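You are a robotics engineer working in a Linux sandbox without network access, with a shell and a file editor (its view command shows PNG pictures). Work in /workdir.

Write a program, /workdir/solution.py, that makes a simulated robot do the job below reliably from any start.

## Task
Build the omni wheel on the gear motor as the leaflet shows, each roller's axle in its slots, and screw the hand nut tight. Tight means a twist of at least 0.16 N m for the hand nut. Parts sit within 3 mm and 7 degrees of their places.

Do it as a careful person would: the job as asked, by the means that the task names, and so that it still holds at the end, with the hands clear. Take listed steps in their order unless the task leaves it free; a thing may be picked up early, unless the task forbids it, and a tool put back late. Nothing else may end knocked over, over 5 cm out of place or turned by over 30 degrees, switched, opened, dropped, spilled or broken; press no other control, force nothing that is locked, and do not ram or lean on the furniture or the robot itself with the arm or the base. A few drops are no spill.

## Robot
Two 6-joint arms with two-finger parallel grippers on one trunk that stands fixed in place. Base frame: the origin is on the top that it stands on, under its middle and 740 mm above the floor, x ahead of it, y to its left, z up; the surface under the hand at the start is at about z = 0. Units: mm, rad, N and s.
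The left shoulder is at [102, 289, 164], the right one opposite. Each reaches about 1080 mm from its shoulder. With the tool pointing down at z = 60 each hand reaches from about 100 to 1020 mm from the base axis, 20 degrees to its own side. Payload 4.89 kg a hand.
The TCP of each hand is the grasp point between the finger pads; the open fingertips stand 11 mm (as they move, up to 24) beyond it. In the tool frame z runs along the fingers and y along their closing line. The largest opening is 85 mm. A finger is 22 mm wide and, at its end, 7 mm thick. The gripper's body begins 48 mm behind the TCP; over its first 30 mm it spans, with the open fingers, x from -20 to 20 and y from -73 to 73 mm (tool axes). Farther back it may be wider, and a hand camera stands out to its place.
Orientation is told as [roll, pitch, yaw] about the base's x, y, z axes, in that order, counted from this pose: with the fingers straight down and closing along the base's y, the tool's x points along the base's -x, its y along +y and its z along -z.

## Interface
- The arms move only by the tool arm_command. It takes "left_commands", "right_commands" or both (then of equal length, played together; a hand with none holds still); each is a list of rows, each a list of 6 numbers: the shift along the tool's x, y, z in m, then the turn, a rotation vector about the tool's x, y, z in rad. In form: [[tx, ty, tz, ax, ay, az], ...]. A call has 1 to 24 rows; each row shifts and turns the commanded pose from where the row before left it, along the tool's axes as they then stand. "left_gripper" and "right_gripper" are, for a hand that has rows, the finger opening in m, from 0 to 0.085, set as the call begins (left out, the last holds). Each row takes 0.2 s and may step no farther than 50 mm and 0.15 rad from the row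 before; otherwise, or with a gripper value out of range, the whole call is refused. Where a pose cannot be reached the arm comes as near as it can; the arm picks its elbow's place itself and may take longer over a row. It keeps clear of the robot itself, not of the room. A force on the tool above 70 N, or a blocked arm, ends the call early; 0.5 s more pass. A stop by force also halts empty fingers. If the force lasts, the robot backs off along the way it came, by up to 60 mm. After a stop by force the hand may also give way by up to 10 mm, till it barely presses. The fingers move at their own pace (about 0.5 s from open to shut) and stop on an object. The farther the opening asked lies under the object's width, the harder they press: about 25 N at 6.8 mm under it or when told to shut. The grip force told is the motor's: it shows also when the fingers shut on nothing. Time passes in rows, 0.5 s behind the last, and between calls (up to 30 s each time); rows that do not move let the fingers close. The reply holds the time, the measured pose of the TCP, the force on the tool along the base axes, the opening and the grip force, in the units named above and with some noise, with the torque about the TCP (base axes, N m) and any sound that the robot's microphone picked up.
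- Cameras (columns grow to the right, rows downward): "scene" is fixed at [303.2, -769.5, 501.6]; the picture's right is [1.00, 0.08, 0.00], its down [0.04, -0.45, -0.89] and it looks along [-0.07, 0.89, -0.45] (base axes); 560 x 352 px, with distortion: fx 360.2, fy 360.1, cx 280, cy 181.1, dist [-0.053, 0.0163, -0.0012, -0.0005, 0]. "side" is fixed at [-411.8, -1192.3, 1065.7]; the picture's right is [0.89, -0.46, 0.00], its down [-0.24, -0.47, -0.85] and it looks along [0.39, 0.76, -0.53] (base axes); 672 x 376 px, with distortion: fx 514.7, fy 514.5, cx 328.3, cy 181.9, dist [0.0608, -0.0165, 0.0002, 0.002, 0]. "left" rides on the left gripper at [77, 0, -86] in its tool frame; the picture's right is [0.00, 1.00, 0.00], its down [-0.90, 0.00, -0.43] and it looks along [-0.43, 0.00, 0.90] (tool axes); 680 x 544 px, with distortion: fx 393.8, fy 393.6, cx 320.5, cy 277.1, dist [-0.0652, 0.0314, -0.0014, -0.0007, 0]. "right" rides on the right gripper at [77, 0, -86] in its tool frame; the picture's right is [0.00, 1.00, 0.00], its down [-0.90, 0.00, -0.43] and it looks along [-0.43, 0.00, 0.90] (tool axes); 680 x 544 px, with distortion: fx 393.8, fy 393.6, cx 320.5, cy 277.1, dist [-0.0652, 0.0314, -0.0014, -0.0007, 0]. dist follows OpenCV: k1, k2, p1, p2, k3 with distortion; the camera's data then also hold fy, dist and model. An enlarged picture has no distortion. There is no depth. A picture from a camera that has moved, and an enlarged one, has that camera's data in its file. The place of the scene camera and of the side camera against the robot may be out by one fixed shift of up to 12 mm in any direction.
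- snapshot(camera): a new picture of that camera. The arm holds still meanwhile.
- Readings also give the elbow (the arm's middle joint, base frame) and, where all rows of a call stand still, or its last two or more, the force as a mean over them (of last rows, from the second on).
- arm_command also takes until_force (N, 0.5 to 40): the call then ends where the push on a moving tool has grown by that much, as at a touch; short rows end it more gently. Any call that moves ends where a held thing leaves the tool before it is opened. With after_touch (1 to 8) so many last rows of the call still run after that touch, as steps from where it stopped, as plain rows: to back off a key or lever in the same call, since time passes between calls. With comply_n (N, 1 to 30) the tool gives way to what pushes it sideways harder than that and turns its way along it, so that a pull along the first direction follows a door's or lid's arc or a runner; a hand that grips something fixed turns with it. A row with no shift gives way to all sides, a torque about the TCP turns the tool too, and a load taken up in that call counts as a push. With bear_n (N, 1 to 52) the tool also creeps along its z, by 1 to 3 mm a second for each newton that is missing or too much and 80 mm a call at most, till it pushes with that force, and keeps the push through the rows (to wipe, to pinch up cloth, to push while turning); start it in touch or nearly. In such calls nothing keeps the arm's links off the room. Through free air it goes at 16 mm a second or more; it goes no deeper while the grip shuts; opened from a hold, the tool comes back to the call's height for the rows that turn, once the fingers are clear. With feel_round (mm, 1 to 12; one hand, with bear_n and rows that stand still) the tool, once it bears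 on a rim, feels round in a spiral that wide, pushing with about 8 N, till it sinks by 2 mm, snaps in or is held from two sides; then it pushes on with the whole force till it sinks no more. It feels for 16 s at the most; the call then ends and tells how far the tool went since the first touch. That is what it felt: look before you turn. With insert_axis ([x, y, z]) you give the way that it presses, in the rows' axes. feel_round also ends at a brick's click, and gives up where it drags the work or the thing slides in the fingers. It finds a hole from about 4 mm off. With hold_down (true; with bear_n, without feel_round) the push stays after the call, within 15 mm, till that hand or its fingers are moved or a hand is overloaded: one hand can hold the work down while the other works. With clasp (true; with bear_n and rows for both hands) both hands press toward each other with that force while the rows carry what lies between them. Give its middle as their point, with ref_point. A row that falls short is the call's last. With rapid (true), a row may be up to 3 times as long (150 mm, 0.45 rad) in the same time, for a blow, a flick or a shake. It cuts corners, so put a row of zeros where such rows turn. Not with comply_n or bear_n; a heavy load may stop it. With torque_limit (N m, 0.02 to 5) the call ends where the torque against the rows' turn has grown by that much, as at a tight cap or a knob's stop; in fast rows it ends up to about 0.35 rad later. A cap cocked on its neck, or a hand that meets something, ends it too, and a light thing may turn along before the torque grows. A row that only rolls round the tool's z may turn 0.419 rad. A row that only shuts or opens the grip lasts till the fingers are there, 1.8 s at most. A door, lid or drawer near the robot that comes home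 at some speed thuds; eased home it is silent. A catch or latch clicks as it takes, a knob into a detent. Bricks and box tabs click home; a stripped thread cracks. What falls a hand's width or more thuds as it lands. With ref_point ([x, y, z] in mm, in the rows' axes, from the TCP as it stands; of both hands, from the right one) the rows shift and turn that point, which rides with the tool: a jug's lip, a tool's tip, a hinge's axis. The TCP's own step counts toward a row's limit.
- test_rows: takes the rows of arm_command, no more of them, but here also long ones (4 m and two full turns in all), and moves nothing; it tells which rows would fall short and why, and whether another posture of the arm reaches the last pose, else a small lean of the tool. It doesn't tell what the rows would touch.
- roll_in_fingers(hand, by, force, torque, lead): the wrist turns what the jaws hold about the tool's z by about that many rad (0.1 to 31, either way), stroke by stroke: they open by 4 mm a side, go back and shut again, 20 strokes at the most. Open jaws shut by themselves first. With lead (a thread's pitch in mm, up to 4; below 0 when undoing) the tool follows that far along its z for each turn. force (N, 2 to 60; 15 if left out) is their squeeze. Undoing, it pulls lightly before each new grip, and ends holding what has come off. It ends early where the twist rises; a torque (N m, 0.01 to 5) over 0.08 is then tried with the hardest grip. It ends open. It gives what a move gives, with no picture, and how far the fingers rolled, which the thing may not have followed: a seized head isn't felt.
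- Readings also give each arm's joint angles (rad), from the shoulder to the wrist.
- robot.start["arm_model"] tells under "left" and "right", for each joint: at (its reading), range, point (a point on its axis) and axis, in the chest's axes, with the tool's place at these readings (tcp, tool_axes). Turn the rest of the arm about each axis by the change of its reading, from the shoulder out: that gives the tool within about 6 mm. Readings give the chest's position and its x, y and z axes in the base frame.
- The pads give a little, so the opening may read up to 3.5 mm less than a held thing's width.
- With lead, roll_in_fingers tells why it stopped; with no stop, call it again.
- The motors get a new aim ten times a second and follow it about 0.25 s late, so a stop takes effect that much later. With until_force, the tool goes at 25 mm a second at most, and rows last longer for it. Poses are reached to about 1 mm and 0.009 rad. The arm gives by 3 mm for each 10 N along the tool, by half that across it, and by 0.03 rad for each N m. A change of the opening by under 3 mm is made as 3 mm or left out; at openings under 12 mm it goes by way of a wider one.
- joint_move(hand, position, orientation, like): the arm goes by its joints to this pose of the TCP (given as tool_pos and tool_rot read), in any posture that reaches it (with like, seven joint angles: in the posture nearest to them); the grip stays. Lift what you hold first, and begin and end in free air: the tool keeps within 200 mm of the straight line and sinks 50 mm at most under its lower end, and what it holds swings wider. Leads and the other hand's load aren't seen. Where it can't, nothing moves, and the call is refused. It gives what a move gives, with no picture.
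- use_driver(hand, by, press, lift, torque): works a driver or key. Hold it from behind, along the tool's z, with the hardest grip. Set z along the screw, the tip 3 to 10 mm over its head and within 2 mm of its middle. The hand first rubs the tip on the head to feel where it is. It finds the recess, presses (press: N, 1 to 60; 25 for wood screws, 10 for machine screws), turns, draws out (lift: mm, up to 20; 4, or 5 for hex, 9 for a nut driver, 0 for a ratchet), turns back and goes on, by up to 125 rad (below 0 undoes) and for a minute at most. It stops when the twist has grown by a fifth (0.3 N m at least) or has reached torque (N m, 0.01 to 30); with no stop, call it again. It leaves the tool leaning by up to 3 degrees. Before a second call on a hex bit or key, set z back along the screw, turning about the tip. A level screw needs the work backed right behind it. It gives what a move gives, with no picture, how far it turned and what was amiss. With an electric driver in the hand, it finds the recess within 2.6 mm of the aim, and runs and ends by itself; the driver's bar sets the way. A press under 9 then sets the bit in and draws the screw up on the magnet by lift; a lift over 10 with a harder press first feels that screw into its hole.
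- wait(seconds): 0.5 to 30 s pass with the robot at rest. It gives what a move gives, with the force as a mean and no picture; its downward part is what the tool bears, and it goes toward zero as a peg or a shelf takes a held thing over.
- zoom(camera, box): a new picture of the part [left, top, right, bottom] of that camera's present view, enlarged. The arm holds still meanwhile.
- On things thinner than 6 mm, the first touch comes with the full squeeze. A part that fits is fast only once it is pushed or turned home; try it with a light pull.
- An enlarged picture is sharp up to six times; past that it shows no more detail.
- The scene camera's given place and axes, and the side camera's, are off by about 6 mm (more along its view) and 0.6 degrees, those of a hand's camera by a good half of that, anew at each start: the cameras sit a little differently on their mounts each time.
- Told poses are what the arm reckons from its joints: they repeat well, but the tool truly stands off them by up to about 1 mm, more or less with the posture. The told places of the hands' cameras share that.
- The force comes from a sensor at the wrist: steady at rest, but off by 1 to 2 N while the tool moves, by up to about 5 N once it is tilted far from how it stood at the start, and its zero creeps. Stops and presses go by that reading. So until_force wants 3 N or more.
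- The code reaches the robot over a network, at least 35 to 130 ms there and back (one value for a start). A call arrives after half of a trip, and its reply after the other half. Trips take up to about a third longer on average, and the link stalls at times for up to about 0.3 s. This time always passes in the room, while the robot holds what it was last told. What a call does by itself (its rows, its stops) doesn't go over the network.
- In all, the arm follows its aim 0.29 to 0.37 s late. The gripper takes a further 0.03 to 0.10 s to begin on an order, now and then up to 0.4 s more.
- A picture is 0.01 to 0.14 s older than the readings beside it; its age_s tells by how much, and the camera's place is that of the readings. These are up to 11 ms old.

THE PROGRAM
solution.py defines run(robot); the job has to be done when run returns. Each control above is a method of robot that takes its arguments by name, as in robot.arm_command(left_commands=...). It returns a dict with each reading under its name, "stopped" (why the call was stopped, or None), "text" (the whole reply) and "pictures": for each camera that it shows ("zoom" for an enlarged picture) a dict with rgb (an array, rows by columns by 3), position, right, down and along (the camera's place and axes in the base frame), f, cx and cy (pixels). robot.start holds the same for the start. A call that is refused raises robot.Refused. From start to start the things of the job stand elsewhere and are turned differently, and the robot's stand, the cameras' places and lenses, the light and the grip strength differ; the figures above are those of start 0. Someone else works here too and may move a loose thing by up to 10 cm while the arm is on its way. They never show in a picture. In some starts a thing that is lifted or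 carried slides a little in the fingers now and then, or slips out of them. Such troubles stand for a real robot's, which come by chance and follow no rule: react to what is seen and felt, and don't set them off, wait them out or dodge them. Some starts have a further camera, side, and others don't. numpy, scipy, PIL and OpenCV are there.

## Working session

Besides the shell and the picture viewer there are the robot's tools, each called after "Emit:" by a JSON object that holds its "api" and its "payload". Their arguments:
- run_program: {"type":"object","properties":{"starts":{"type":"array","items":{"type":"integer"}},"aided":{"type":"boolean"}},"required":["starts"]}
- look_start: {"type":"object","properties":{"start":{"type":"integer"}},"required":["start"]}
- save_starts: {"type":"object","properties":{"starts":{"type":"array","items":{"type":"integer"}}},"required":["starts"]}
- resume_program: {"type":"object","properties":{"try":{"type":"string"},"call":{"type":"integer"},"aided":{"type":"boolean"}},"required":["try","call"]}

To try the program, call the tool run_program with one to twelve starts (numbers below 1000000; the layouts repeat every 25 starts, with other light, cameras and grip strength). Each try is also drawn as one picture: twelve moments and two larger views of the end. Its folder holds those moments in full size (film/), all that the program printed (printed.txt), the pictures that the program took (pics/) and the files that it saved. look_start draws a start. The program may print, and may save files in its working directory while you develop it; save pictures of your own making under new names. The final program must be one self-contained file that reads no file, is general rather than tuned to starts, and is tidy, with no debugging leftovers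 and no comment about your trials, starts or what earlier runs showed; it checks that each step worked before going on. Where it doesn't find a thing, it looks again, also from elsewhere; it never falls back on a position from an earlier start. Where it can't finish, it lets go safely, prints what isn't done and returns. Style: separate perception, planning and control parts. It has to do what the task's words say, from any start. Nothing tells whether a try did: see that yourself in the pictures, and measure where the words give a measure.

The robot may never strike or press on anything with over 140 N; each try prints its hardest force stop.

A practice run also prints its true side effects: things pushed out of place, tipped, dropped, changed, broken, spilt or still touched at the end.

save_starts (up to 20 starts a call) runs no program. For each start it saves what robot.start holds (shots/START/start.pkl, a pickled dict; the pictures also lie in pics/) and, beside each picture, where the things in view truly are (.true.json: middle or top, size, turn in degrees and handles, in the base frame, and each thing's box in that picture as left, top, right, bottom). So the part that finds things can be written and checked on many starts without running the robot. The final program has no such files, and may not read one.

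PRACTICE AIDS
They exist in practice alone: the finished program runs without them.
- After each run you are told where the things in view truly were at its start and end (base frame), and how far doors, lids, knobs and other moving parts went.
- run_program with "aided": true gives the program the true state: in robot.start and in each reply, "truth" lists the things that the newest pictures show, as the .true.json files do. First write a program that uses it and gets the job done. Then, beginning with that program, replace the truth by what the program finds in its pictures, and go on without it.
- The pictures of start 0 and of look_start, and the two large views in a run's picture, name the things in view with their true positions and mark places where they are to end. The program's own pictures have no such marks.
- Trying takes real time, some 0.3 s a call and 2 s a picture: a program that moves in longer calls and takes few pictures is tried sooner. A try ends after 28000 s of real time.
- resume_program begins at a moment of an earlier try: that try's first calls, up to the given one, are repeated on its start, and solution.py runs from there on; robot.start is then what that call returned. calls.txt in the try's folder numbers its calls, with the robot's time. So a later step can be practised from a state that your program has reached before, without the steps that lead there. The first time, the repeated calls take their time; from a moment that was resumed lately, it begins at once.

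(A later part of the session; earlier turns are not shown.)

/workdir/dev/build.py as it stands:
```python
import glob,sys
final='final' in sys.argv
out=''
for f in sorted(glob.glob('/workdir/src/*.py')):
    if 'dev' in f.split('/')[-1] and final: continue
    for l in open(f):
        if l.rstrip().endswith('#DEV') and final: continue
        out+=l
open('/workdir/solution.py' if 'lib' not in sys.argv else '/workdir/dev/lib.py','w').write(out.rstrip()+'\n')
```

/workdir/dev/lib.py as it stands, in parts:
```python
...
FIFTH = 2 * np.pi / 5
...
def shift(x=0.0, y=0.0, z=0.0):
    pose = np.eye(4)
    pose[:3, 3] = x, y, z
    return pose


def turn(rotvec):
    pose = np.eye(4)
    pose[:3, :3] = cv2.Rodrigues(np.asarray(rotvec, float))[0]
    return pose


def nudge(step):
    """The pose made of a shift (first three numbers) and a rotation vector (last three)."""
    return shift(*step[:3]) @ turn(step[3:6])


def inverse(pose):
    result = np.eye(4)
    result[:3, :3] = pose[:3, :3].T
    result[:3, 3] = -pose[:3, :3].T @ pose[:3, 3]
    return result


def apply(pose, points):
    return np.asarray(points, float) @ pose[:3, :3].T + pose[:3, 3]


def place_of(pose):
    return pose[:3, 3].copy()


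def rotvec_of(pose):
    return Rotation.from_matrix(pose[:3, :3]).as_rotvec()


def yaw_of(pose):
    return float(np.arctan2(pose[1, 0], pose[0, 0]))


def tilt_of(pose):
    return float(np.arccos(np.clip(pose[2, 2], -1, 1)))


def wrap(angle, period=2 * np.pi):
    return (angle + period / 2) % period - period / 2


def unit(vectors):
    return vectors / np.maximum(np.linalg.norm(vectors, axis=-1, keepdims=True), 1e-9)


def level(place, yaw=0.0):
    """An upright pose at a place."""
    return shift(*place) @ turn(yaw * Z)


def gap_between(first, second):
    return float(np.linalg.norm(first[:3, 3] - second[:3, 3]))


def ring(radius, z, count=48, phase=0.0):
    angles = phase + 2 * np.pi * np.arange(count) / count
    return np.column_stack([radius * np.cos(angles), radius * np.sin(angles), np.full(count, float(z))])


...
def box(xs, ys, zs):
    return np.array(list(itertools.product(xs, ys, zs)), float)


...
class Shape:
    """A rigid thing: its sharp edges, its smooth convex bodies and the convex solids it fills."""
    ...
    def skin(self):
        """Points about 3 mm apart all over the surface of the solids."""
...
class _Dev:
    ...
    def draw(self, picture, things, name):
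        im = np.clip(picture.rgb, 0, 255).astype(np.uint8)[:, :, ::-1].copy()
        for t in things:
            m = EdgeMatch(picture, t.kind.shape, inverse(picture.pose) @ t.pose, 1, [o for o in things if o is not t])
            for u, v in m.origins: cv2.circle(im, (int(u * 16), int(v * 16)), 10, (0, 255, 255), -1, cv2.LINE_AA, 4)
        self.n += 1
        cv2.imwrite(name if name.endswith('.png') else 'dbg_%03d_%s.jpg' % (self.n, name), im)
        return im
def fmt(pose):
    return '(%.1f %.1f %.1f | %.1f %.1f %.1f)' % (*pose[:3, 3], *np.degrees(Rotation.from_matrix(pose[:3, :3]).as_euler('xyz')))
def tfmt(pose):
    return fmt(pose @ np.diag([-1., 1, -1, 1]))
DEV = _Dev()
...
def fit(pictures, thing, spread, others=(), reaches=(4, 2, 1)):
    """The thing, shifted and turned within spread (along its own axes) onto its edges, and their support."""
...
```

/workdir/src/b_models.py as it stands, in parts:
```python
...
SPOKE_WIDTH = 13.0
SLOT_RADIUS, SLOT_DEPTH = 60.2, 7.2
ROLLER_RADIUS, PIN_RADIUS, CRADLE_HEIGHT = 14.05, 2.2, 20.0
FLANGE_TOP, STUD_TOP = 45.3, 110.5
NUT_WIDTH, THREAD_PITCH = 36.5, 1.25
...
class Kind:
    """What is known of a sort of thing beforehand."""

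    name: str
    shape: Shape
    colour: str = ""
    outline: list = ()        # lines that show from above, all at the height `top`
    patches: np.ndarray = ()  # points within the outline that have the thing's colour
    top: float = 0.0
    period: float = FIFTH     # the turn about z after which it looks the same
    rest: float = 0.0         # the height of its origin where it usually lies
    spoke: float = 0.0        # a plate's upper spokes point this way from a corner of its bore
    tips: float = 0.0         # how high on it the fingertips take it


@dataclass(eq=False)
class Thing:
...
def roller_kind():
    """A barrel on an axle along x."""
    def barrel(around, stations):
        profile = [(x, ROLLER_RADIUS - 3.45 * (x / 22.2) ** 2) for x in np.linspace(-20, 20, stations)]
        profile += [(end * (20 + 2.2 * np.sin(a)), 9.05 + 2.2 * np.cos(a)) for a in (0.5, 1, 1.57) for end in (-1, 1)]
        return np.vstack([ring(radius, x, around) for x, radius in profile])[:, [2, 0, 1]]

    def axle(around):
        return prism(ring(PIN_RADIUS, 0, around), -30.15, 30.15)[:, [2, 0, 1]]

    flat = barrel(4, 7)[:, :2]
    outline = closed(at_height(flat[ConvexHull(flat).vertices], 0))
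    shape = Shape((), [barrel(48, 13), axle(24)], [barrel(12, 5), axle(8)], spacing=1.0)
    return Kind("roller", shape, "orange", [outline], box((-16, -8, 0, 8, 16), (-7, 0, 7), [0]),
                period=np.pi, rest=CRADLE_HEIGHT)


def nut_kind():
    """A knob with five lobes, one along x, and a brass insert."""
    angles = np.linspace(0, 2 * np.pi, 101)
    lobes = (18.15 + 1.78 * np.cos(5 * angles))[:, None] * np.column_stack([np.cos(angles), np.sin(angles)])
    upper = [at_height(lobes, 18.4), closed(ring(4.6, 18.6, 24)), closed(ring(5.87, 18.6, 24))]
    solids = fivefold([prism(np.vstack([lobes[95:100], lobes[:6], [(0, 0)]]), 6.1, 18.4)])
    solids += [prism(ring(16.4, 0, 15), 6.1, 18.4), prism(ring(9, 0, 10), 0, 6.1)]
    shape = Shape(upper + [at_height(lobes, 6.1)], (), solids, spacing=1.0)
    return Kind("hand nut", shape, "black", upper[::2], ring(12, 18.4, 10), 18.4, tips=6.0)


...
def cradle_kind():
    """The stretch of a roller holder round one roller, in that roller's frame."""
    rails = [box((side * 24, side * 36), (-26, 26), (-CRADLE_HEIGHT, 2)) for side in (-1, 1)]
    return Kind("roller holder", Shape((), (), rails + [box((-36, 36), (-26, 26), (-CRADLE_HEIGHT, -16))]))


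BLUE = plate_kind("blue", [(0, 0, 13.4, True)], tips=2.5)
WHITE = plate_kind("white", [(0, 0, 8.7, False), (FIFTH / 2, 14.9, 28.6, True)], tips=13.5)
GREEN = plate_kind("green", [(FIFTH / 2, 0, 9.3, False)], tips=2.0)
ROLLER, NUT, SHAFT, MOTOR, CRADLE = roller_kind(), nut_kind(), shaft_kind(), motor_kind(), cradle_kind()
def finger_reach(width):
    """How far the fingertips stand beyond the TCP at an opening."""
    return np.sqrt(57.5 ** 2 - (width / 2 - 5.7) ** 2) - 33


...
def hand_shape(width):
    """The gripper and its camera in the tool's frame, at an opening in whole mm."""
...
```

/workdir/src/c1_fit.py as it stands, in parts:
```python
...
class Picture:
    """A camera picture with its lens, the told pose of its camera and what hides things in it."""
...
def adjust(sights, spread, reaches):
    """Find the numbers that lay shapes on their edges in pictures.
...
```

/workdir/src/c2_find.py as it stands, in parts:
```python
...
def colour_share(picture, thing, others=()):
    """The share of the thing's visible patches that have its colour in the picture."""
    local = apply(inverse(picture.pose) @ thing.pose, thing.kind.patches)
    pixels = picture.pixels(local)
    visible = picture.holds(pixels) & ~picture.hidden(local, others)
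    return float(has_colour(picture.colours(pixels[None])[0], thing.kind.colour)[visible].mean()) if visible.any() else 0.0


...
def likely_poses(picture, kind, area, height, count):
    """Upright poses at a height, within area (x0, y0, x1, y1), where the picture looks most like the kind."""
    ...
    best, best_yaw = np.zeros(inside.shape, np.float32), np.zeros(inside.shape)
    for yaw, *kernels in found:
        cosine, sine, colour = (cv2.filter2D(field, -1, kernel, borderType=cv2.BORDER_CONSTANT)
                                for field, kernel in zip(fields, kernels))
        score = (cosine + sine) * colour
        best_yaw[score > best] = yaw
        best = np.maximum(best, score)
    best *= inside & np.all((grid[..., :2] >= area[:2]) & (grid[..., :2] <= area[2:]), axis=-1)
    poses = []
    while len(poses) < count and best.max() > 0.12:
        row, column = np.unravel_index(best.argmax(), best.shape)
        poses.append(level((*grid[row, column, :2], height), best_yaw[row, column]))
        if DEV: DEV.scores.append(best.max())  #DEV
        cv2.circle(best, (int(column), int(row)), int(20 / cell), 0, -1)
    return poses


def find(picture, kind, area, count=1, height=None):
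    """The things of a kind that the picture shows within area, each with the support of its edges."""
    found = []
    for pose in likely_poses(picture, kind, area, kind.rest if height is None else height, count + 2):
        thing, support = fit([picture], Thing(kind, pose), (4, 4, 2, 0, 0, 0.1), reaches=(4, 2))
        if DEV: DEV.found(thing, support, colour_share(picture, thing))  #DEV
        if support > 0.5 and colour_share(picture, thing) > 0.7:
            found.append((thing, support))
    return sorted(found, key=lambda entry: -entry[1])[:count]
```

View /workdir/v/a.png

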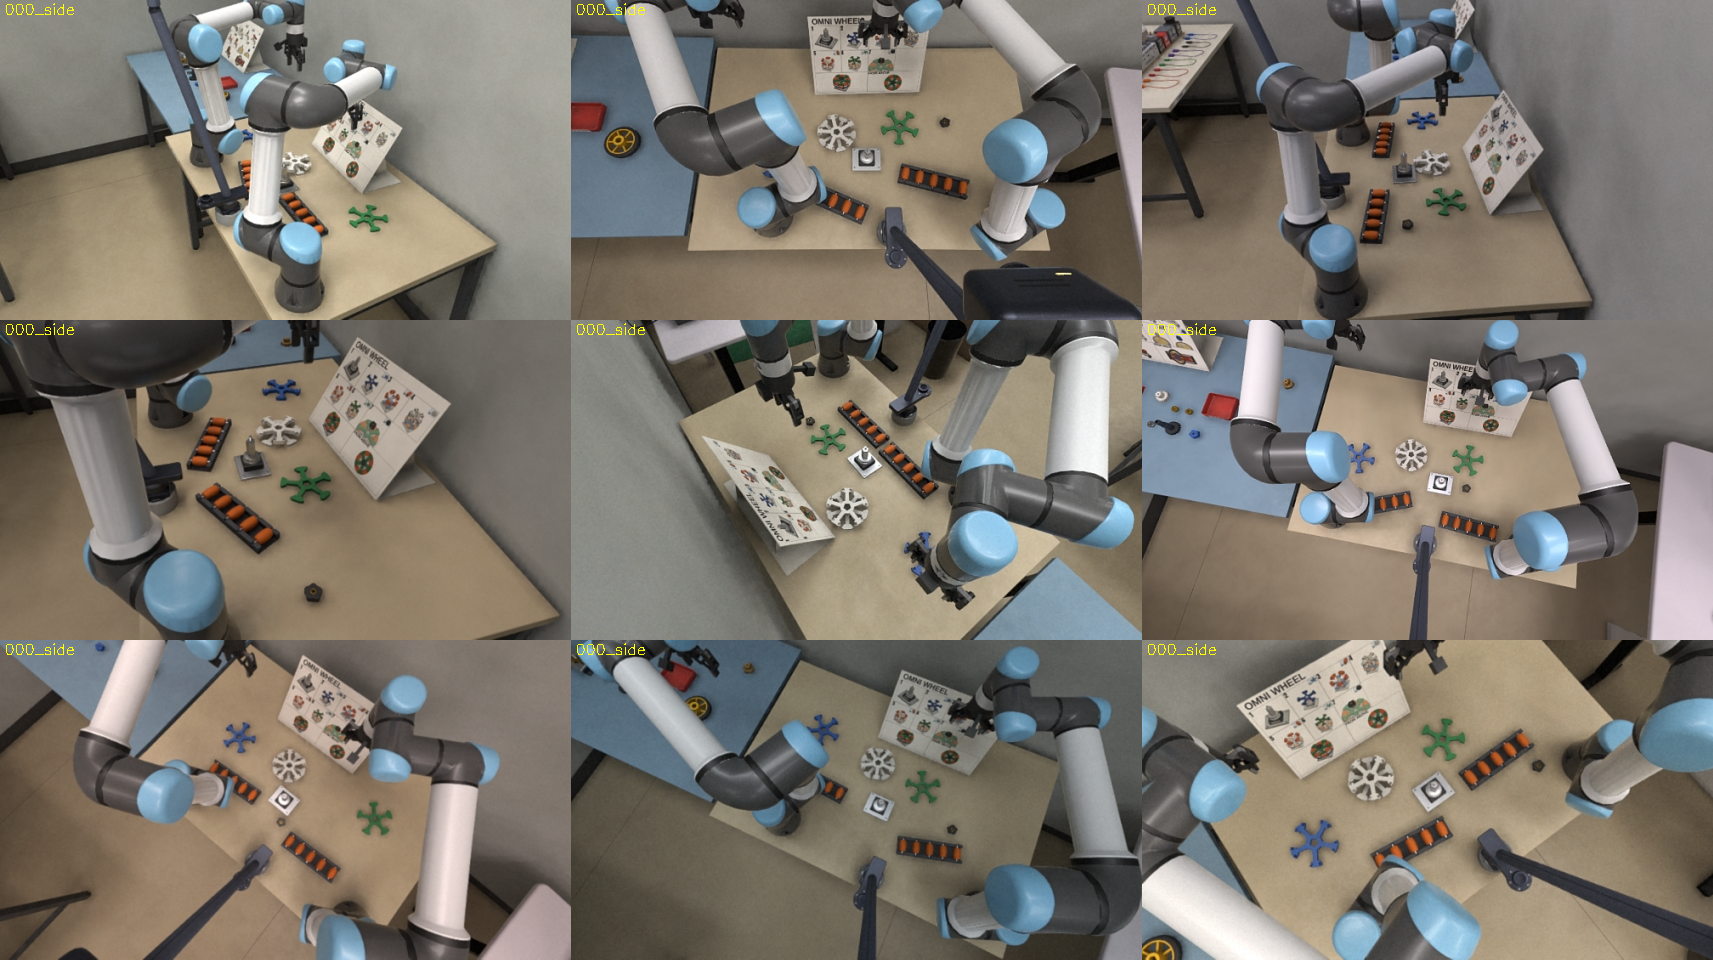

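```bash
cd /workdir; python3 - <<'E'
s=open('src/c2_find.py').read()
i=s.index("    poses = []\n")
s=s[:i]+'''    poses = []
    while len(poses) < count and best.max() > 0.15:
        row, column = np.unravel_index(best.argmax(), best.shape)
        poses.append((level((*grid[row, column, :2], height), best_yaw[row, column]), float(best.max())))
        cv2.circle(best, (int(column), int(row)), int(20 / cell), 0, -1)
    return poses


def find(picture, kind, area, count=1, others=()):
    """The things of a kind that the picture shows lying within area, each with a mark for how well."""
    found = []
    for pose, score in likely_poses(picture, kind, area, kind.rest, count + 2):
        thing, support = fit([picture], Thing(kind, pose), (4, 4, 3, 0, 0, 0.1), others, (4, 2, 1.5))
        DEV.found(thing, support, colour_share(picture, thing, others))  #DEV
        if (score > 0.55 or support > 0.68) and colour_share(picture, thing, others) > 0.8:
            found.append((thing, score + support))
    return sorted(found, key=lambda entry: -entry[1])[:count]


def calibrate(pictures, things):
    """How the camera truly sits on its mount, from pictures of the same things taken from several sides.

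    Returns that correction, the things at their refined poses and the mean support of their edges.
    """
    def moved(index, values):
        own = values[9 + 6 * index:15 + 6 * index]
        return shift(*values[6:9]) @ things[index].pose @ nudge(own)

    def sight(picture, index):
        return (picture, things[index].kind.shape,
                lambda values: inverse(picture.told @ nudge(values)) @ moved(index, values),
                things[:index] + things[index + 1:])

    spread = [3, 3, 3, 0.007, 0.007, 0.007, 6, 6, 0.3] + [0.3, 0.3, 0.3, 0, 0, 0.08] * len(things)
    sights = [sight(picture, index) for picture in pictures for index in range(len(things))]
    values, support = adjust(sights, spread, (8, 5, 3, 1.5, 1))
    return nudge(values), [Thing(t.kind, moved(k, values)) for k, t in enumerate(things)], float(np.mean(support))


'''
open('src/c2_find.py','w').write(s)
s=open('src/b_models.py').read()
s=s.replace('''    rails = [box((side * 24, side * 36), (-26, 26), (-CRADLE_HEIGHT, 2)) for side in (-1, 1)]
    return Kind("roller holder", Shape((), (), rails + [box((-36, 36), (-26, 26), (-CRADLE_HEIGHT, -16))]))''','''    rails = [box((side * 24, side * 36), (-45, 45), (-CRADLE_HEIGHT, 2)) for side in (-1, 1)]
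    return Kind("roller holder", Shape((), (), rails + [box((-36, 36), (-45, 45), (-CRADLE_HEIGHT, -16))]))''')
s=s.replace('''    tips: float = 0.0         # how high on it the fingertips take it
''','''    tips: float = 0.0         # how high on it the fingertips take it
    width: float = SPOKE_WIDTH  # how wide it is between the fingers
''')
s=s.replace("period=np.pi, rest=CRADLE_HEIGHT)","period=np.pi, rest=CRADLE_HEIGHT, tips=-8.0, width=2 * ROLLER_RADIUS)")
s=s.replace("18.4, tips=6.0)","18.4, tips=7.0, width=NUT_WIDTH)")
open('src/b_models.py','w').write(s)
E
cat > src/d_plan.py <<'E'
# ======================================================================================
# Planning
# ======================================================================================

TOOL_DOWN = np.diag([-1.0, 1.0, -1.0, 1.0])
WRIST_HEIGHT, WRIST_OFFSET = 242.0, 127.0
TRAVEL_HEIGHT, STAND_OFF = 175.0, 85.0
FINGER_GAP = 4.0


@dataclass(eq=False)
class Grasp:
    """A way to take a thing: the thing's pose (one of its like-looking ones) and the tool's pose in it."""

    thing: Thing
    pose: np.ndarray
    hold: np.ndarray
    cost: float

    @property
    def tool(self):
        return self.pose @ self.hold


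def clearance(shape, pose, things):
    """How near the shape at pose comes to any of the things; 10 mm stands for more."""
    corners = apply(pose, np.vstack(shape.corners))
    gap = 10.0
    for thing in things:
        other = thing.kind.shape
        local = apply(inverse(thing.pose), corners)
        if np.any(local.min(axis=0) > other.extent[-1] + gap) or np.any(local.max(axis=0) < other.extent[0] - gap):
            continue
        points = apply(inverse(pose) @ thing.pose, other.skin)
        points = points[np.all((points > shape.extent[0] - gap) & (points < shape.extent[-1] + gap), axis=1)]
        if len(points):
            gap = min(gap, shape.distance(points), other.distance(local))
    return gap


def hand_clearance(tool, kind, things):
    """The room that the hand has at a tool pose, holding a kind of thing or opened round it, and on its way there."""
    gap = 10.0
    for width, back in ((kind.width + 2 * FINGER_GAP, 0), (kind.width, 0),
                        *((kind.width + 2 * FINGER_GAP, back) for back in (12, 25, 45))):
        hand, pose = hand_shape(round(width)), tool @ shift(z=-back)
        gap = min(gap, clearance(hand, pose, things), apply(pose, hand.corners[0])[:, 2].min() + 1,
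                  apply(pose, hand.corners[4])[:, 2].min() + 1)
        if gap < 0:
            break
    return gap


def like_poses(kind):
    """The turns that leave a kind of thing looking the same, each with the cost of the lean it gives the hand."""
    if kind is not ROLLER:
        return [(turn(k * FIFTH * Z), 0.0) for k in range(5)]
    return [(turn(flip * Z) @ turn(roll * X), abs(roll))
            for flip in (0, np.pi) for roll in np.linspace(-0.48, 0.48, 9)]


def holds(kind):
    """The tool poses, in a kind's frame, at which the fingers can take it, each with its cost."""
    reach = finger_reach(kind.width)
    if kind is ROLLER:
        return [(turn(pitch * Y) @ shift(z=reach + kind.tips + shallower) @ TOOL_DOWN, 1.5 * abs(pitch) + shallower / 10)
                for pitch in (0, -0.2, 0.2, -0.4, 0.4) for shallower in (0, 2, 3.5)]
    if kind is NUT:
        centres = [shift(1.5, 0, kind.tips) @ turn(side * np.pi / 2 * Z) for side in (-1, 1)]
    else:
        centres = [turn(kind.spoke * Z) @ shift(36.5 if kind is GREEN else 38.5, 0, kind.tips)]
    return [(centre @ turn(pitch * Y) @ shift(z=reach + 11 * abs(np.tan(pitch)) * (kind is not NUT)) @ TOOL_DOWN, 2 * abs(pitch))
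            for centre in centres for pitch in ((0, -0.2, 0.2, -0.4, 0.4) if kind is NUT else (0, -0.2, 0.2))]


class Reach:
    """Where one arm stands, and the routes on which its joints stay within their ranges."""

    def __init__(self, base, outward):
        self.base, self.outward = np.array(base[:2], float), outward

    def coordinates(self, tool):
        """The wrist's bearing and distance from the arm's foot, the tool's height, its yaw and its lean."""
        upright = tool @ TOOL_DOWN
        axis = upright[:3, 2]
        lean = unit(np.cross(Z, axis)) * tilt_of(upright)
        offset = (place_of(tool) + WRIST_HEIGHT * axis)[:2] - self.base
        bearing, distance = np.arctan2(offset[1], offset[0]), np.linalg.norm(offset)
        heading = self.heading(bearing, distance)
        yaw = heading + wrap(yaw_of(turn(-lean) @ upright) - heading)
        return np.array([bearing, distance, tool[2, 3], yaw, *lean[:2]])

    def heading(self, bearing, distance):
        return bearing + self.outward * np.arcsin(min(WRIST_OFFSET / distance, 1))

    def twist(self, tool):
        """How far the last joint is turned from its middle."""
        bearing, distance, _, yaw, _, _ = self.coordinates(tool)
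        return yaw - self.heading(bearing, distance)

    def tool_at(self, bearing, distance, height, yaw, lean_x=0.0, lean_y=0.0):
        upright = turn((lean_x, lean_y, 0)) @ turn(yaw * Z)
        wrist = self.base + distance * np.array([np.cos(bearing), np.sin(bearing)])
        return shift(*(wrist - WRIST_HEIGHT * upright[:2, 2]), height) @ upright @ TOOL_DOWN

    def route(self, start, goal):
        """Up, round the arm's foot at a safe height, and down to goal."""
        first, last = self.coordinates(start), self.coordinates(goal)
        if gap_between(start, goal) < 12 and np.abs(first - last)[3:].max() < 0.15:
            return [goal]
        first[2] = last[2] = max(first[2], last[2], TRAVEL_HEIGHT)
        legs = int(np.clip(np.abs(last - first)[[0, 3]].max() / 0.3, 2, 16))
        return [self.tool_at(*point) for point in np.linspace(first, last, legs + 1)] + [goal]

    def parking(self):
        """A pose behind the robot where the arm is out of the other's way."""
        return self.tool_at(self.outward * 2.52, 460, 420, self.outward * 2.8)

    def effort(self, start, goal):
        """The cost of turning the hand from start to goal, and of ending near the last joint's limit."""
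        twist = self.twist(goal)
        return 0.01 * abs(twist - self.twist(start)) + 0.015 * abs(twist) + 10 * max(abs(twist) - 2.85, 0)


def grasps(thing, obstacles, reach, start, margin):
    """Grasps of a thing that leave the hand a margin of room, the easiest first."""
    options = [Grasp(thing, thing.pose @ like, hold, lean + cost)
               for like, lean in like_poses(thing.kind) for hold, cost in holds(thing.kind)]
    near = [other for other in obstacles if other is not thing and gap_between(other.pose, thing.pose) < 260]
    for grasp in sorted(options, key=lambda option: option.cost + reach.effort(start, option.tool)):
        if hand_clearance(grasp.tool, thing.kind, near) >= margin:
            yield grasp


def settings(kind, seat, hold, obstacles, reach, start):
    """The like-looking poses of a seat, those first in which the hand, with its hold, has the most room."""
    def cost(option):
        like, lean = option
        tool = seat @ like @ hold
        return lean + reach.effort(start, tool) + 0.2 * max(5 - hand_clearance(tool, kind, obstacles), 0)

    return [like for like, _ in sorted(like_poses(kind), key=cost)]


def way_out(thing, obstacles):
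    """Shifts that take a thing from where it lies into free air, sideways first if something hangs over it."""
    def room(start, end):
        return min(clearance(thing.kind.shape, shift(*step) @ thing.pose, obstacles)
                   for step in np.linspace(start, end, int(np.linalg.norm(end - start) / 7) + 2))

    raised = 4 * Z
    ways = [[step, step + 110 * Z] for step in
            [raised] + [raised + aside for distance in (8, 16, 28, 45) for aside in ring(distance, 0, 12)]]
    for margin in (4, 1.5):
        for aside, above in ways:
            if room(aside + 12 * Z, above) >= margin and room(raised, aside) >= min(margin, room(raised, raised)) - 0.5:
                return [raised, aside, aside + 30 * Z]
    return [raised, 30 * Z]


def roller_seats(plate):
    """The poses of the five rollers in a plate's frame, in an order that keeps the plate balanced."""
    height = plate.top - SLOT_DEPTH + PIN_RADIUS
    return [turn((plate.spoke + (k + 0.5) * FIFTH) * Z) @ shift(SLOT_RADIUS, 0, height) @ turn(np.pi / 2 * Z)
            for k in (0, 2, 4, 1, 3)]


E
cat > src/e_control.py <<'E'
# ======================================================================================
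# Control
# ======================================================================================


class Trouble(Exception):
    """A step went wrong in a way that looking again and trying again may mend."""


class Arm:
    """One arm with its gripper and its camera."""

    def __init__(self, robot, side):
        self.robot, self.side = robot, side
        self.reach = Reach(robot.start["arm_model"][side]["point"][0], 1 if side == "left" else -1)
        self.note(robot.start)
        self.aim = self.pose
        self.lens = Picture(robot.start["pictures"][side])
        self.mount = inverse(self.pose) @ self.lens.told
        self.correction = None

    def note(self, reply):
        """Take in the readings of a reply, and return why its call was stopped, if it was."""
        self.pose = shift(*reply[f"{self.side}_tool_pos"]) @ TOOL_DOWN
        self.pose[:3, :3] = Rotation.from_euler("xyz", reply[f"{self.side}_tool_rot"]).as_matrix() @ TOOL_DOWN[:3, :3]
        self.force = np.array(reply[f"{self.side}_wrist_force"], float)
        self.torque = np.array(reply[f"{self.side}_torque"], float)
        self.width = reply[f"{self.side}_grip_width"]
        self.reply = reply  #DEV
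        return reply.get("stopped")

    def rows(self, poses):
        steps = [inverse(before) @ after for before, after in zip([self.aim] + poses, poses)]
        return {f"{self.side}_commands": [[*map(float, place_of(s) / 1000), *map(float, rotvec_of(s))] for s in steps]}

    def can_follow(self, poses):
        try:
            return "fall short" not in self.robot.test_rows(**self.rows(poses))["text"]
        except self.robot.Refused:
            return False

    def play(self, poses, opening=None, **options):
        """Send one row for each pose. Returns why the robot stopped early, or None."""
        if opening is not None:
            options[f"{self.side}_gripper"] = float(np.clip(opening, 0, 85)) / 1000
        for first in range(0, len(poses), 24):
            batch = poses[first:first + 24]
            stopped = self.note(self.robot.arm_command(**self.rows(batch), **options))
            self.aim = batch[-1]
            if stopped:
                print("   stop:", stopped, "| aim", tfmt(self.aim), "at", tfmt(self.pose), self.force, self.width)  #DEV
                self.aim = self.pose
                return stopped
        return None

    def straight(self, waypoints, stride=45.0):
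        """Poses no more than a row apart on straight legs through the waypoints."""
        poses = []
        for start, end in zip([self.aim] + waypoints, waypoints):
            step = inverse(start) @ end
            way = np.concatenate([place_of(step), rotvec_of(step)])
            count = int(np.ceil(max(np.linalg.norm(way[:3]) / stride, np.linalg.norm(way[3:]) / 0.14) - 1e-6))
            poses += [start @ nudge(way * (k + 1) / count) for k in range(count)]
        return poses or waypoints[-1:]

    def move(self, *waypoints, stride=45.0, opening=None):
        """Go through free air and come to rest at the last waypoint."""
        goal = waypoints[-1]
        stopped = self.play(self.straight(list(waypoints), stride) + [goal], opening)
        if not stopped and not self.is_at(goal):
            print("   off aim", tfmt(goal), "at", tfmt(self.pose), self.force, self.reply["text"][:300])  #DEV
            self.aim = self.pose
            stopped = self.play(self.straight([goal], 20) + [goal])
        if stopped or not self.is_at(goal, 3):
            self.aim = self.pose
            raise Trouble(f"the {self.side} arm didn't get where it was sent ({stopped or 'out of reach'})")

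    def is_at(self, goal, slack=1):
        miss = inverse(goal) @ self.pose
        return np.linalg.norm(place_of(miss)) < 1.3 * slack and np.linalg.norm(rotvec_of(miss)) < 0.013 * slack

    def travel(self, goal, opening=None, stride=45.0):
        self.move(*self.reach.route(self.aim, goal), opening=opening, stride=stride)

    def feel(self, goal, force=4.0, last=8.0):
        """Go straight to goal, slowly over the last mm, and stop at a touch. Tells whether there was one."""
        way = place_of(self.aim) - place_of(goal)
        near = shift(*unit(way) * min(last, np.linalg.norm(way))) @ goal
        poses = self.straight([near], 5.0)
        poses += [shift(*(place_of(near) - place_of(goal)) * share) @ goal
                  for share in np.linspace(1, 0, int(last / 1.2) + 1)[1:]]
        stopped = self.play(poses, until_force=force)
        return stopped is not None

    def grip(self, opening):
        self.play([self.aim] * 3, opening)
        print("   grip", opening, "->", self.width, self.reply[self.side + "_grasp_force"], self.force)  #DEV

    def look(self, *things):
        """A picture from the hand's camera, enlarged round the things if there are any."""
        request = None
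        if things:
            corners = np.vstack([apply(thing.pose, thing.kind.shape.skin[::7]) for thing in things])
            local = apply(inverse(self.pose @ self.mount), corners)
            pixels = self.lens.pixels(local)
            low, high = pixels.min(axis=0), pixels.max(axis=0)
            half = self.lens.size * max((high - low + 28 * self.lens.focal / local[:, 2].mean()) / self.lens.size) / 2
            if half[0] < 0.4 * self.lens.size[0]:
                middle = np.clip((low + high) / 2, half, self.lens.size - half)
                request = [int(value) for value in (*(middle - half), *(middle + half))]
        reply = self.robot.zoom(camera=self.side, box=request) if request else self.robot.snapshot(camera=self.side)
        picture = Picture(reply["pictures"]["zoom" if request else self.side], self.correction)
        picture.screens = [(hand_shape(round(self.width)), self.pose)]
        return picture

    def viewpoint(self, target, distance, yaw, pitch):
        """The tool pose from which target shows in the clear part of the picture."""
        attitude = turn(yaw * Z) @ turn(pitch * Y) @ TOOL_DOWN
        return shift(*target - apply(attitude @ self.mount, distance * unit(np.array([0, -0.2, 1])))) @ attitude


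E
cat > src/f_job.py <<'E'
# ======================================================================================
# The job
# ======================================================================================

BENCH = (-40, -520, 570, 640)
SURVEY_VIEWS = [((370, -130, 340), 0, 0.55), ((370, -170, 340), 0, 0), ((370, 260, 340), 0, 0.5), ((370, 290, 340), 0, 0)]


class GiveUp(Exception):
    """The job can't be finished."""


class Job:
    def __init__(self, robot):
        self.left, self.right = Arm(robot, "left"), Arm(robot, "right")
        self.active = None
        self.built = []
        self.loose = []

    def use(self, arm):
        if arm is not self.active:
            idle = self.left if arm is self.right else self.right
            idle.travel(idle.reach.parking())
            self.active = arm
        if arm.correction is None and self.built:
            self.calibrate(arm)
        return arm

    def find_motor(self):
        arm = self.use(self.right)
        for place, yaw, pitch in SURVEY_VIEWS:
            arm.travel(level(place, yaw) @ turn(pitch * Y) @ TOOL_DOWN, 85)
            found = find(arm.look(), MOTOR, BENCH)
            if found and found[0][1] > 1.3:
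                motor = found[0][0]
                motor.pose[2, 3] = 0
                self.built = [motor, Thing(SHAFT, motor.pose)]
                return self.calibrate(arm, True)
        raise GiveUp("the gear motor wasn't found")

    def calibrate(self, arm, first=False):
        axis = self.built[0].place
        heading = arm.reach.heading(*arm.reach.coordinates(level(axis) @ TOOL_DOWN)[:2])
        pictures = []
        for twist, pitch in ((0, 0.3), (-1.5, -0.1), (0, -0.2), (1.6, 0.1)):
            arm.travel(arm.viewpoint(axis + 55 * Z, 235, heading - arm.reach.outward * twist, pitch), 85)
            pictures.append(arm.look(*self.built))
        if first:
            correction, (motor,), _ = calibrate(pictures, self.built[:1])
            for picture in pictures:
                picture.pose = picture.told @ correction
            shafts = [fit(pictures, Thing(SHAFT, motor.pose @ turn(yaw * Z)), (0, 0, 0, 0, 0, 0.1), [motor], (2, 1))
                      for yaw in np.arange(8) * FIFTH / 8]
            print([(round(np.degrees(yaw_of(s.pose)), 1), round(u, 2)) for s, u in shafts])  #DEV
            self.built = [motor, max(shafts, key=lambda entry: entry[1])[0]]
        arm.correction, things, support = calibrate(pictures, self.built)
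        print("calibrated", arm.side, fmt(arm.correction), [fmt(t.pose) for t in things], support)  #DEV
        self.built = things

    def survey(self):
        arm = self.use(self.right)
        wanted = {kind: count - sum(thing.kind is kind for thing in self.built)
                  for kind, count in ((BLUE, 1), (WHITE, 1), (GREEN, 1), (NUT, 1), (ROLLER, 10))}
        found = []
        for place, yaw, pitch in SURVEY_VIEWS:
            arm.travel(level(place, yaw) @ turn(pitch * Y) @ TOOL_DOWN, 85)
            picture = arm.look()
            for kind, count in wanted.items():
                if count:
                    found += find(picture, kind, BENCH, count, self.built)
        self.loose = []
        for thing, mark in sorted(found, key=lambda entry: -entry[1]):
            same = [other for other in self.loose if other.kind is thing.kind]
            if len(same) < wanted[thing.kind] and all(gap_between(thing.pose, other.pose) > 22 for other in same):
                thing.pose[2, 3] = 0 if thing.kind is not ROLLER else CRADLE_HEIGHT if thing.pose[2, 3] > 17 else ROLLER_RADIUS
                self.loose.append(thing)
                print("  ", thing.kind.name, fmt(thing.pose), round(mark, 2))  #DEV

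    def obstacles(self, thing=None):
        cradles = [Thing(CRADLE, thing.pose)] if thing and thing.kind is ROLLER and thing.pose[2, 3] > 17 else []
        return self.built + [other for other in self.loose if other is not thing] + cradles

    def choose(self, kind):
        axis = self.built[1].pose
        things = sorted((thing for thing in self.loose if thing.kind is kind), key=lambda t: gap_between(t.pose, axis))
        for margin in (2.0, 0.8):
            for thing in things:
                arms = [self.right, self.left] if kind is not BLUE else [self.left, self.right]
                for arm in arms:
                    for n, grasp in enumerate(grasps(thing, self.obstacles(thing), arm.reach, arm.aim, margin)):
                        self.use(arm)
                        above = grasp.tool @ shift(z=-STAND_OFF)
                        if arm.can_follow(arm.reach.route(arm.aim, above) + [grasp.tool, shift(z=100) @ grasp.tool]):
                            print("grasp", kind.name, arm.side, n, tfmt(grasp.tool), "cost %.2f" % grasp.cost, margin)  #DEV
                            return arm, grasp
        raise Trouble(f"no way to take the {kind.name}")

    def pick(self, kind):
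        arm, grasp = self.choose(kind)
        thing = grasp.thing
        like = inverse(thing.pose) @ grasp.pose
        opening = kind.width + 2 * FINGER_GAP
        arm.travel(grasp.tool @ shift(z=-STAND_OFF), opening)
        picture = arm.look(thing)
        seen, support = fit([picture], thing, (4, 4, 0.3, 0, 0, 0.08), self.obstacles(thing), (6, 3, 1.5, 1))
        print("   close look", fmt(thing.pose), fmt(seen.pose), "%.2f" % support)  #DEV
        DEV.draw(picture, [seen], "pick")  #DEV
        if support < 0.6:
            raise Trouble(f"the {kind.name} isn't where it was")
        tool = seen.pose @ like @ grasp.hold
        arm.move(tool @ shift(z=-45))
        if arm.feel(tool):
            raise Trouble(f"the fingers met something at the {kind.name}")
        arm.grip(0)
        if abs(arm.width - kind.width) > 4:
            raise Trouble(f"the fingers didn't close on the {kind.name}")
        self.loose.remove(thing)
        steps = way_out(seen, self.built + self.loose)
        arm.move(*[shift(*step) @ tool for step in steps], stride=10)
        return arm, grasp.hold

    def held(self, arm, kind, hold, picture):
        spread = (3, 0.5, 2, 0, 0.1, 0.04) if kind is ROLLER else (3, 3, 3, 0.06, 0.06, 0.06)
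        thing, support = fit([picture], Thing(kind, arm.pose @ inverse(hold)), spread, (), (5, 3, 1.5, 1))
        print("   held", fmt(hold @ inverse(arm.pose) @ thing.pose), "%.2f" % support, arm.width)  #DEV
        return thing, inverse(thing.pose) @ arm.pose

    def setting(self, arm, kind, seat, hold):
        for like in settings(kind, seat, hold, self.obstacles(), arm.reach, arm.aim):
            tool = seat @ like @ hold
            if arm.can_follow(arm.reach.route(arm.aim, tool) + [tool @ shift(z=-STAND_OFF)]):
                print("   setting", tfmt(tool), hand_clearance(tool, kind, self.obstacles()))  #DEV
                return like
        raise Trouble(f"no way to bring the {kind.name} to its place")

    def mount_plate(self, kind):
        arm, hold = self.pick(kind)
        shaft = self.built[1]
        below = [thing for thing in self.built if thing.kind in (BLUE, WHITE)]
        height = FLANGE_TOP + sum(thing.kind.top for thing in below)
        yaw = yaw_of(shaft.pose)
        if below:
            yaw += np.clip(wrap(yaw_of(below[-1].pose) - yaw, FIFTH), -0.045, 0.045)
        seat = level((*shaft.place[:2], height), yaw)
        seat = seat @ self.setting(arm, kind, seat, hold)
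        arm.travel(shift(z=STUD_TOP + 14 - height) @ seat @ hold, stride=30)
        for hover in (STUD_TOP - 8, STUD_TOP - 10):
            picture = arm.look()
            thing, hold = self.held(arm, kind, hold, picture)
            DEV.draw(picture, [thing] + self.built, "hover")  #DEV
            arm.move(shift(z=hover - height) @ seat @ hold, stride=10)
        touched = arm.feel(shift(z=-2) @ seat @ hold, 6)
        print("   down", touched, fmt(arm.pose @ inverse(hold)), "seat", fmt(seat), arm.force, arm.torque)  #DEV
        self.release(arm, kind)
        picture = arm.look(Thing(kind, seat))
        plate, support = fit([picture], Thing(kind, seat), (2, 2, 2, 0.04, 0.04, 0.06), self.built)
        print("   seated", fmt(plate.pose), "%.2f" % support)  #DEV
        self.built.append(plate)
        DEV.draw(picture, self.built, "seated")  #DEV

    def release(self, arm, kind):
        arm.grip(kind.width + 2 * FINGER_GAP - 1)
        arm.move(arm.aim @ shift(z=-20), stride=10)
        arm.move(arm.aim @ shift(z=20 - STAND_OFF))

    def mount_roller(self, plate, slot):
        arm, hold = self.pick(ROLLER)
        slot = slot @ self.setting(arm, ROLLER, plate.pose @ slot, hold)
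        arm.travel(shift(z=26) @ plate.pose @ slot @ hold, stride=30)
        picture = arm.look()
        roller, hold = self.held(arm, ROLLER, hold, picture)
        others = [thing for thing in self.built if thing is not plate]
        seen, support = fit([picture], plate, (1.5, 1.5, 1, 0.03, 0.03, 0.04), others + [roller])
        print("   plate", fmt(seen.pose), "%.2f" % support)  #DEV
        plate.pose = seen.pose
        DEV.draw(picture, [roller] + self.built, "hover")  #DEV
        seat = plate.pose @ slot
        arm.move(shift(z=16) @ seat @ hold, stride=10)
        touched = arm.feel(shift(z=-1.5) @ seat @ hold, 3, 11)
        print("   down", touched, fmt(inverse(seat) @ arm.pose @ inverse(hold)), arm.force, arm.torque)  #DEV
        self.release(arm, ROLLER)
        picture = arm.look(plate)
        plate.pose = fit([picture], plate, (1.5, 1.5, 1, 0.03, 0.03, 0.04), others + [Thing(ROLLER, seat)])[0].pose
        upright = plate.pose @ slot
        upright = upright @ turn(-np.arctan2(upright[2, 1], upright[2, 2]) * X)
        roller, support = fit([picture], Thing(ROLLER, upright), (2, 2, 2, 0, 0.08, 0.06), self.built)
        print("   seated", fmt(inverse(upright) @ roller.pose), "%.2f" % support, "plate", fmt(plate.pose))  #DEV
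        self.built.append(roller)
        DEV.draw(picture, self.built, "seated")  #DEV

    def build(self):
        self.find_motor()
        self.survey()
        for kind in (BLUE, WHITE, GREEN):
            self.mount_plate(kind)
            plate = self.built[-1]
            for slot in roller_seats(kind) if kind is not GREEN else ():
                self.mount_roller(plate, slot)


def run(robot):
    job = Job(robot)
    try:
        job.build()
    except (Trouble, GiveUp) as reason:
        print(f"Not done: {reason}.")
E
python3 dev/build.py; python3 -c "import solution"
```

```text
(no output)
```

Emit:
{"api": "run_program", "payload": {"starts": [1]}}

```text
start 1: the program ran to its end; ended at 93 s after 41 calls; force stops 0; side effects: none; picture: runs/009_start1/film.png
truly, at the start (base frame, mm): blue spoke plate middle [271.0, 426.0, 7.0], turned -94.0 degrees; roller middle [152.0, 299.0, 20.0], turned -114.0 degrees; roller middle [131.0, 251.0, 20.0], turned -114.0 degrees; roller middle [110.0, 203.0, 20.0], turned -114.0 degrees; roller middle [89.0, 156.0, 20.0], turned -114.0 degrees; roller middle [69.0, 108.0, 20.0], turned -114.0 degrees; white spoke plate middle [372.0, 193.0, 15.0], turned -58.0 degrees; roller middle [210.0, -61.0, 20.0], turned -105.0 degrees; roller middle [196.0, -112.0, 20.0], turned -105.0 degrees; roller middle [183.0, -162.0, 20.0], turned -105.0 degrees; roller middle [170.0, -212.0, 20.0], turned -105.0 degrees; roller middle [157.0, -264.0, 20.0], turned -105.0 degrees; green spoke plate middle [402.0, -56.0, 5.0], turned -113.0 degrees; hand nut middle [417.0, -227.0, 10.0], turned 78.0 degrees; leaflet middle [645.0, 75.0, 133.0], turned -88.0 degrees
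truly, at the end (base frame, mm): blue spoke plate middle [271.0, 426.0, 7.0], turned -94.0 degrees; roller middle [152.0, 299.0, 20.0], turned -114.0 degrees; roller middle [131.0, 251.0, 20.0], turned -114.0 degrees; roller middle [110.0, 203.0, 20.0], turned -114.0 degrees; roller middle [89.0, 156.0, 20.0], turned -114.0 degrees; roller middle [69.0, 108.0, 20.0], turned -114.0 degrees; white spoke plate middle [372.0, 193.0, 15.0], turned -58.0 degrees; roller middle [210.0, -61.0, 20.0], turned -105.0 degrees; roller middle [196.0, -112.0, 20.0], turned -105.0 degrees; roller middle [183.0, -162.0, 20.0], turned -105.0 degrees; roller middle [170.0, -212.0, 20.0], turned -105.0 degrees; roller middle [157.0, -264.0, 20.0], turned -105.0 degrees; green spoke plate middle [402.0, -56.0, 5.0], turned -113.0 degrees; hand nut middle [417.0, -227.0, 10.0], turned 78.0 degrees; roller holder middle [110.0, 203.0, 11.0], turned -114.0 degrees
float64(24.1), 0.68), (np.float64(43.3), 0.61), (np.float64(55.2), 0.6), (np.float64(62.9), 0.6)]
calibrated right (-0.6 3.7 2.0 | -0.1 -0.2 0.2) ['(269.7 79.4 -0.1 | 0.0 0.0 -0.1)', '(269.8 79.4 0.4 | 0.0 0.0 18.0)'] 0.9008361588029259
   off aim (370.0 -170.0 340.0 | 0.0 0.0 0.0) at (371.5 -169.2 340.6 | 0.1 0.2 0.1) [ 0.2  0.9 -0.1] time_s: 37.8
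left_tool_pos: [-314.0, 688.4, 419.1]
left_tool_rot: [-0.002, 0.002, 2.801]
left_wrist_force: [0.3, -0.1, 0.7]
left_torque: [0.01, 0.05, 0.02]
left_grip_width: 85.0
left_grasp_force: 0.0
left_joint angles: [-2.815, -0.105, 0.0, 1.484, 1.377, 1.569, -0.014]
left_elbow: [104.0, 412.0, 587
   off aim (370.0 260.0 340.0 | 0.0 28.6 0.0) at (369.1 259.8 338.0 | -0.2 28.6 0.0) [ 0.5  0.  -0.7] time_s: 42.8
left_tool_pos: [-314.0, 688.4, 419.1]
left_tool_rot: [-0.002, 0.002, 2.801]
left_wrist_force: [0.1, 0.2, 0.5]
left_torque: [-0.02, 0.02, 0.01]
left_grip_width: 85.0
left_grasp_force: 0.1
left_joint angles: [-2.815, -0.105, 0.0, 1.484, 1.377, 1.569, -0.014]
left_elbow: [104.1, 413.1, 586
   roller (208.2 -61.9 20.0 | 0.0 0.0 165.2) 1.52
   green plate (402.6 -55.2 0.0 | 0.0 0.0 67.0) 1.5
   roller (182.5 -162.5 20.0 | 0.0 0.0 164.7) 1.48
   roller (168.0 -212.7 20.0 | 0.0 0.0 164.8) 1.47
   roller (194.7 -112.2 20.0 | 0.0 0.0 165.2) 1.46
   roller (151.4 298.5 20.0 | 0.0 0.0 155.2) 1.43
   roller (152.9 -265.8 14.1 | 0.0 0.0 164.6) 1.43
   blue plate (270.9 422.5 0.0 | 0.0 0.0 14.0) 1.42
   hand nut (416.4 -228.6 0.0 | 0.0 0.0 6.4) 1.41
   roller (129.8 251.1 20.0 | 0.0 0.0 155.0) 1.39
   roller (66.7 107.6 20.0 | 0.0 0.0 155.4) 1.39
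   white plate (371.7 191.8 0.0 | 0.0 0.0 49.9) 1.39
   roller (108.2 203.4 20.0 | 0.0 0.0 154.7) 1.37
   roller (87.5 155.6 20.0 | 0.0 0.0 155.1) 1.34
   off aim (-314.0 -687.9 420.0 | 0.0 0.0 -160.4) at (-71.2 -681.0 397.6 | 0.0 0.4 -106.8) [ 0.8  0.1 -0.8] time_s: 57.4
left_tool_pos: [-313.9, 688.4, 419.1]
left_tool_rot: [-0.002, 0.002, 2.801]
left_wrist_force: [0.2, 0.1, 0.3]
left_torque: [0.0, 0.02, 0.0]
left_grip_width: 85.0
left_grasp_force: 0.1
left_joint angles: [-2.815, -0.105, 0.0, 1.484, 1.377, 1.569, -0.014]
left_elbow: [103.8, 412.1, 587.0]
calibrated left (-0.9 2.8 -2.5 | -0.3 0.3 -0.4) ['(270.7 82.3 -0.6 | 0.0 0.0 0.0)', '(270.8 82.1 0.1 | 0.0 0.0 17.9)'] 0.8954044858335617
grasp blue plate left 0 (308.3 431.8 27.0 | 0.0 0.0 14.0) cost 0.00 2.0
   close look (270.9 422.5 0.0 | 0.0 0.0 14.0) (270.9 422.5 0.0 | 0.0 0.0 14.0) 0.00
Not done: the blue plate isn't where it was.
```

```bash
cd /workdir; ls runs/009_start1 runs/009_start1/pics; cat runs/009_start1/calls.txt | cut -c1-260 | sed -n 20,45p; head -c 1200 runs/009_start1/printed.txt
```

```text
runs/009_start1:
calls.txt
dbg_001_pick.jpg
film
film.png
pics
printed.txt
solution.py

runs/009_start1/pics:
000_left.json
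000_left.png
000_right.json
000_right.png
000_scene.json
000_scene.png
000_side.json
000_side.png
005_right.json
005_right.png
008_zoom.json
008_zoom.png
010_zoom.json
010_zoom.png
013_zoom.json
013_zoom.png
015_zoom.json
015_zoom.png
019_right.json
019_right.png
023_right.json
023_right.png
027_right.json
027_right.png
029_right.json
029_right.png
041_zoom.json
041_zoom.png
044_zoom.json
044_zoom.png
046_zoom.json
046_zoom.png
049_zoom.json
049_zoom.png
054_zoom.json
054_zoom.png
20 43.9 s arm_command
21 43.9 s snapshot
22 46.8 s arm_command
23 46.8 s snapshot
24 48.8 s arm_command
25 54.4 s arm_command
26 57.4 s arm_command
27 60.9 s arm_command
28 66.4 s arm_command
29 71.9 s arm_command
30 73.1 s arm_command
31 73.2 s zoom
32 77.3 s arm_command
33 77.3 s zoom
34 81.5 s arm_command
35 81.5 s zoom
36 85.6 s arm_command
37 85.6 s zoom
38 86.0 s test_rows
39 91.5 s arm_command
40 92.7 s arm_command
41 92.8 s zoom
[(np.float64(5.2), 0.63), (np.float64(18.4), 0.97), (np.float64(18.6), 0.98), (np.float64(18.8), 0.97), (np.float64(24.1), 0.68), (np.float64(43.3), 0.61), (np.float64(55.2), 0.6), (np.float64(62.9), 0.6)]
calibrated right (-0.6 3.7 2.0 | -0.1 -0.2 0.2) ['(269.7 79.4 -0.1 | 0.0 0.0 -0.1)', '(269.8 79.4 0.4 | 0.0 0.0 18.0)'] 0.9008361588029259
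   off aim (370.0 -170.0 340.0 | 0.0 0.0 0.0) at (371.5 -169.2 340.6 | 0.1 0.2 0.1) [ 0.2  0.9 -0.1] time_s: 37.8
left_tool_pos: [-314.0, 688.4, 419.1]
left_tool_rot: [-0.002, 0.002, 2.801]
left_wrist_force: [0.3, -0.1, 0.7]
left_torque: [0.01, 0.05, 0.02]
left_grip_width: 85.0
left_grasp_force: 0.0
left_joint angles: [-2.815, -0.105, 0.0, 1.484, 1.377, 1.569, -0.014]
left_elbow: [104.0, 412.0, 587
   off aim (370.0 260.0 340.0 | 0.0 28.6 0.0) at (369.1 259.8 338.0 | -0.2 28.6 0.0) [ 0.5  0.  -0.7] time_s: 42.8
left_tool_pos: [-314.0, 688.4, 419.1]
left_tool_rot: [-0.002, 0.002, 2.801]
left_wrist_force: [0.1, 0.2, 0.5]
left_torque: [-0.02, 0.02, 0.01]
left_grip_width: 85.0
left_grasp_force: 0.1
left_joint angles: [-2.815, -0.105, 0.0, 1.484, 1.377, 1.569, -0.014]
left_elbow: [104.1, 413.1, 586
   roller (208.2 -61.9 20.0 | 0.0 0.0 165.2) 1.52
```

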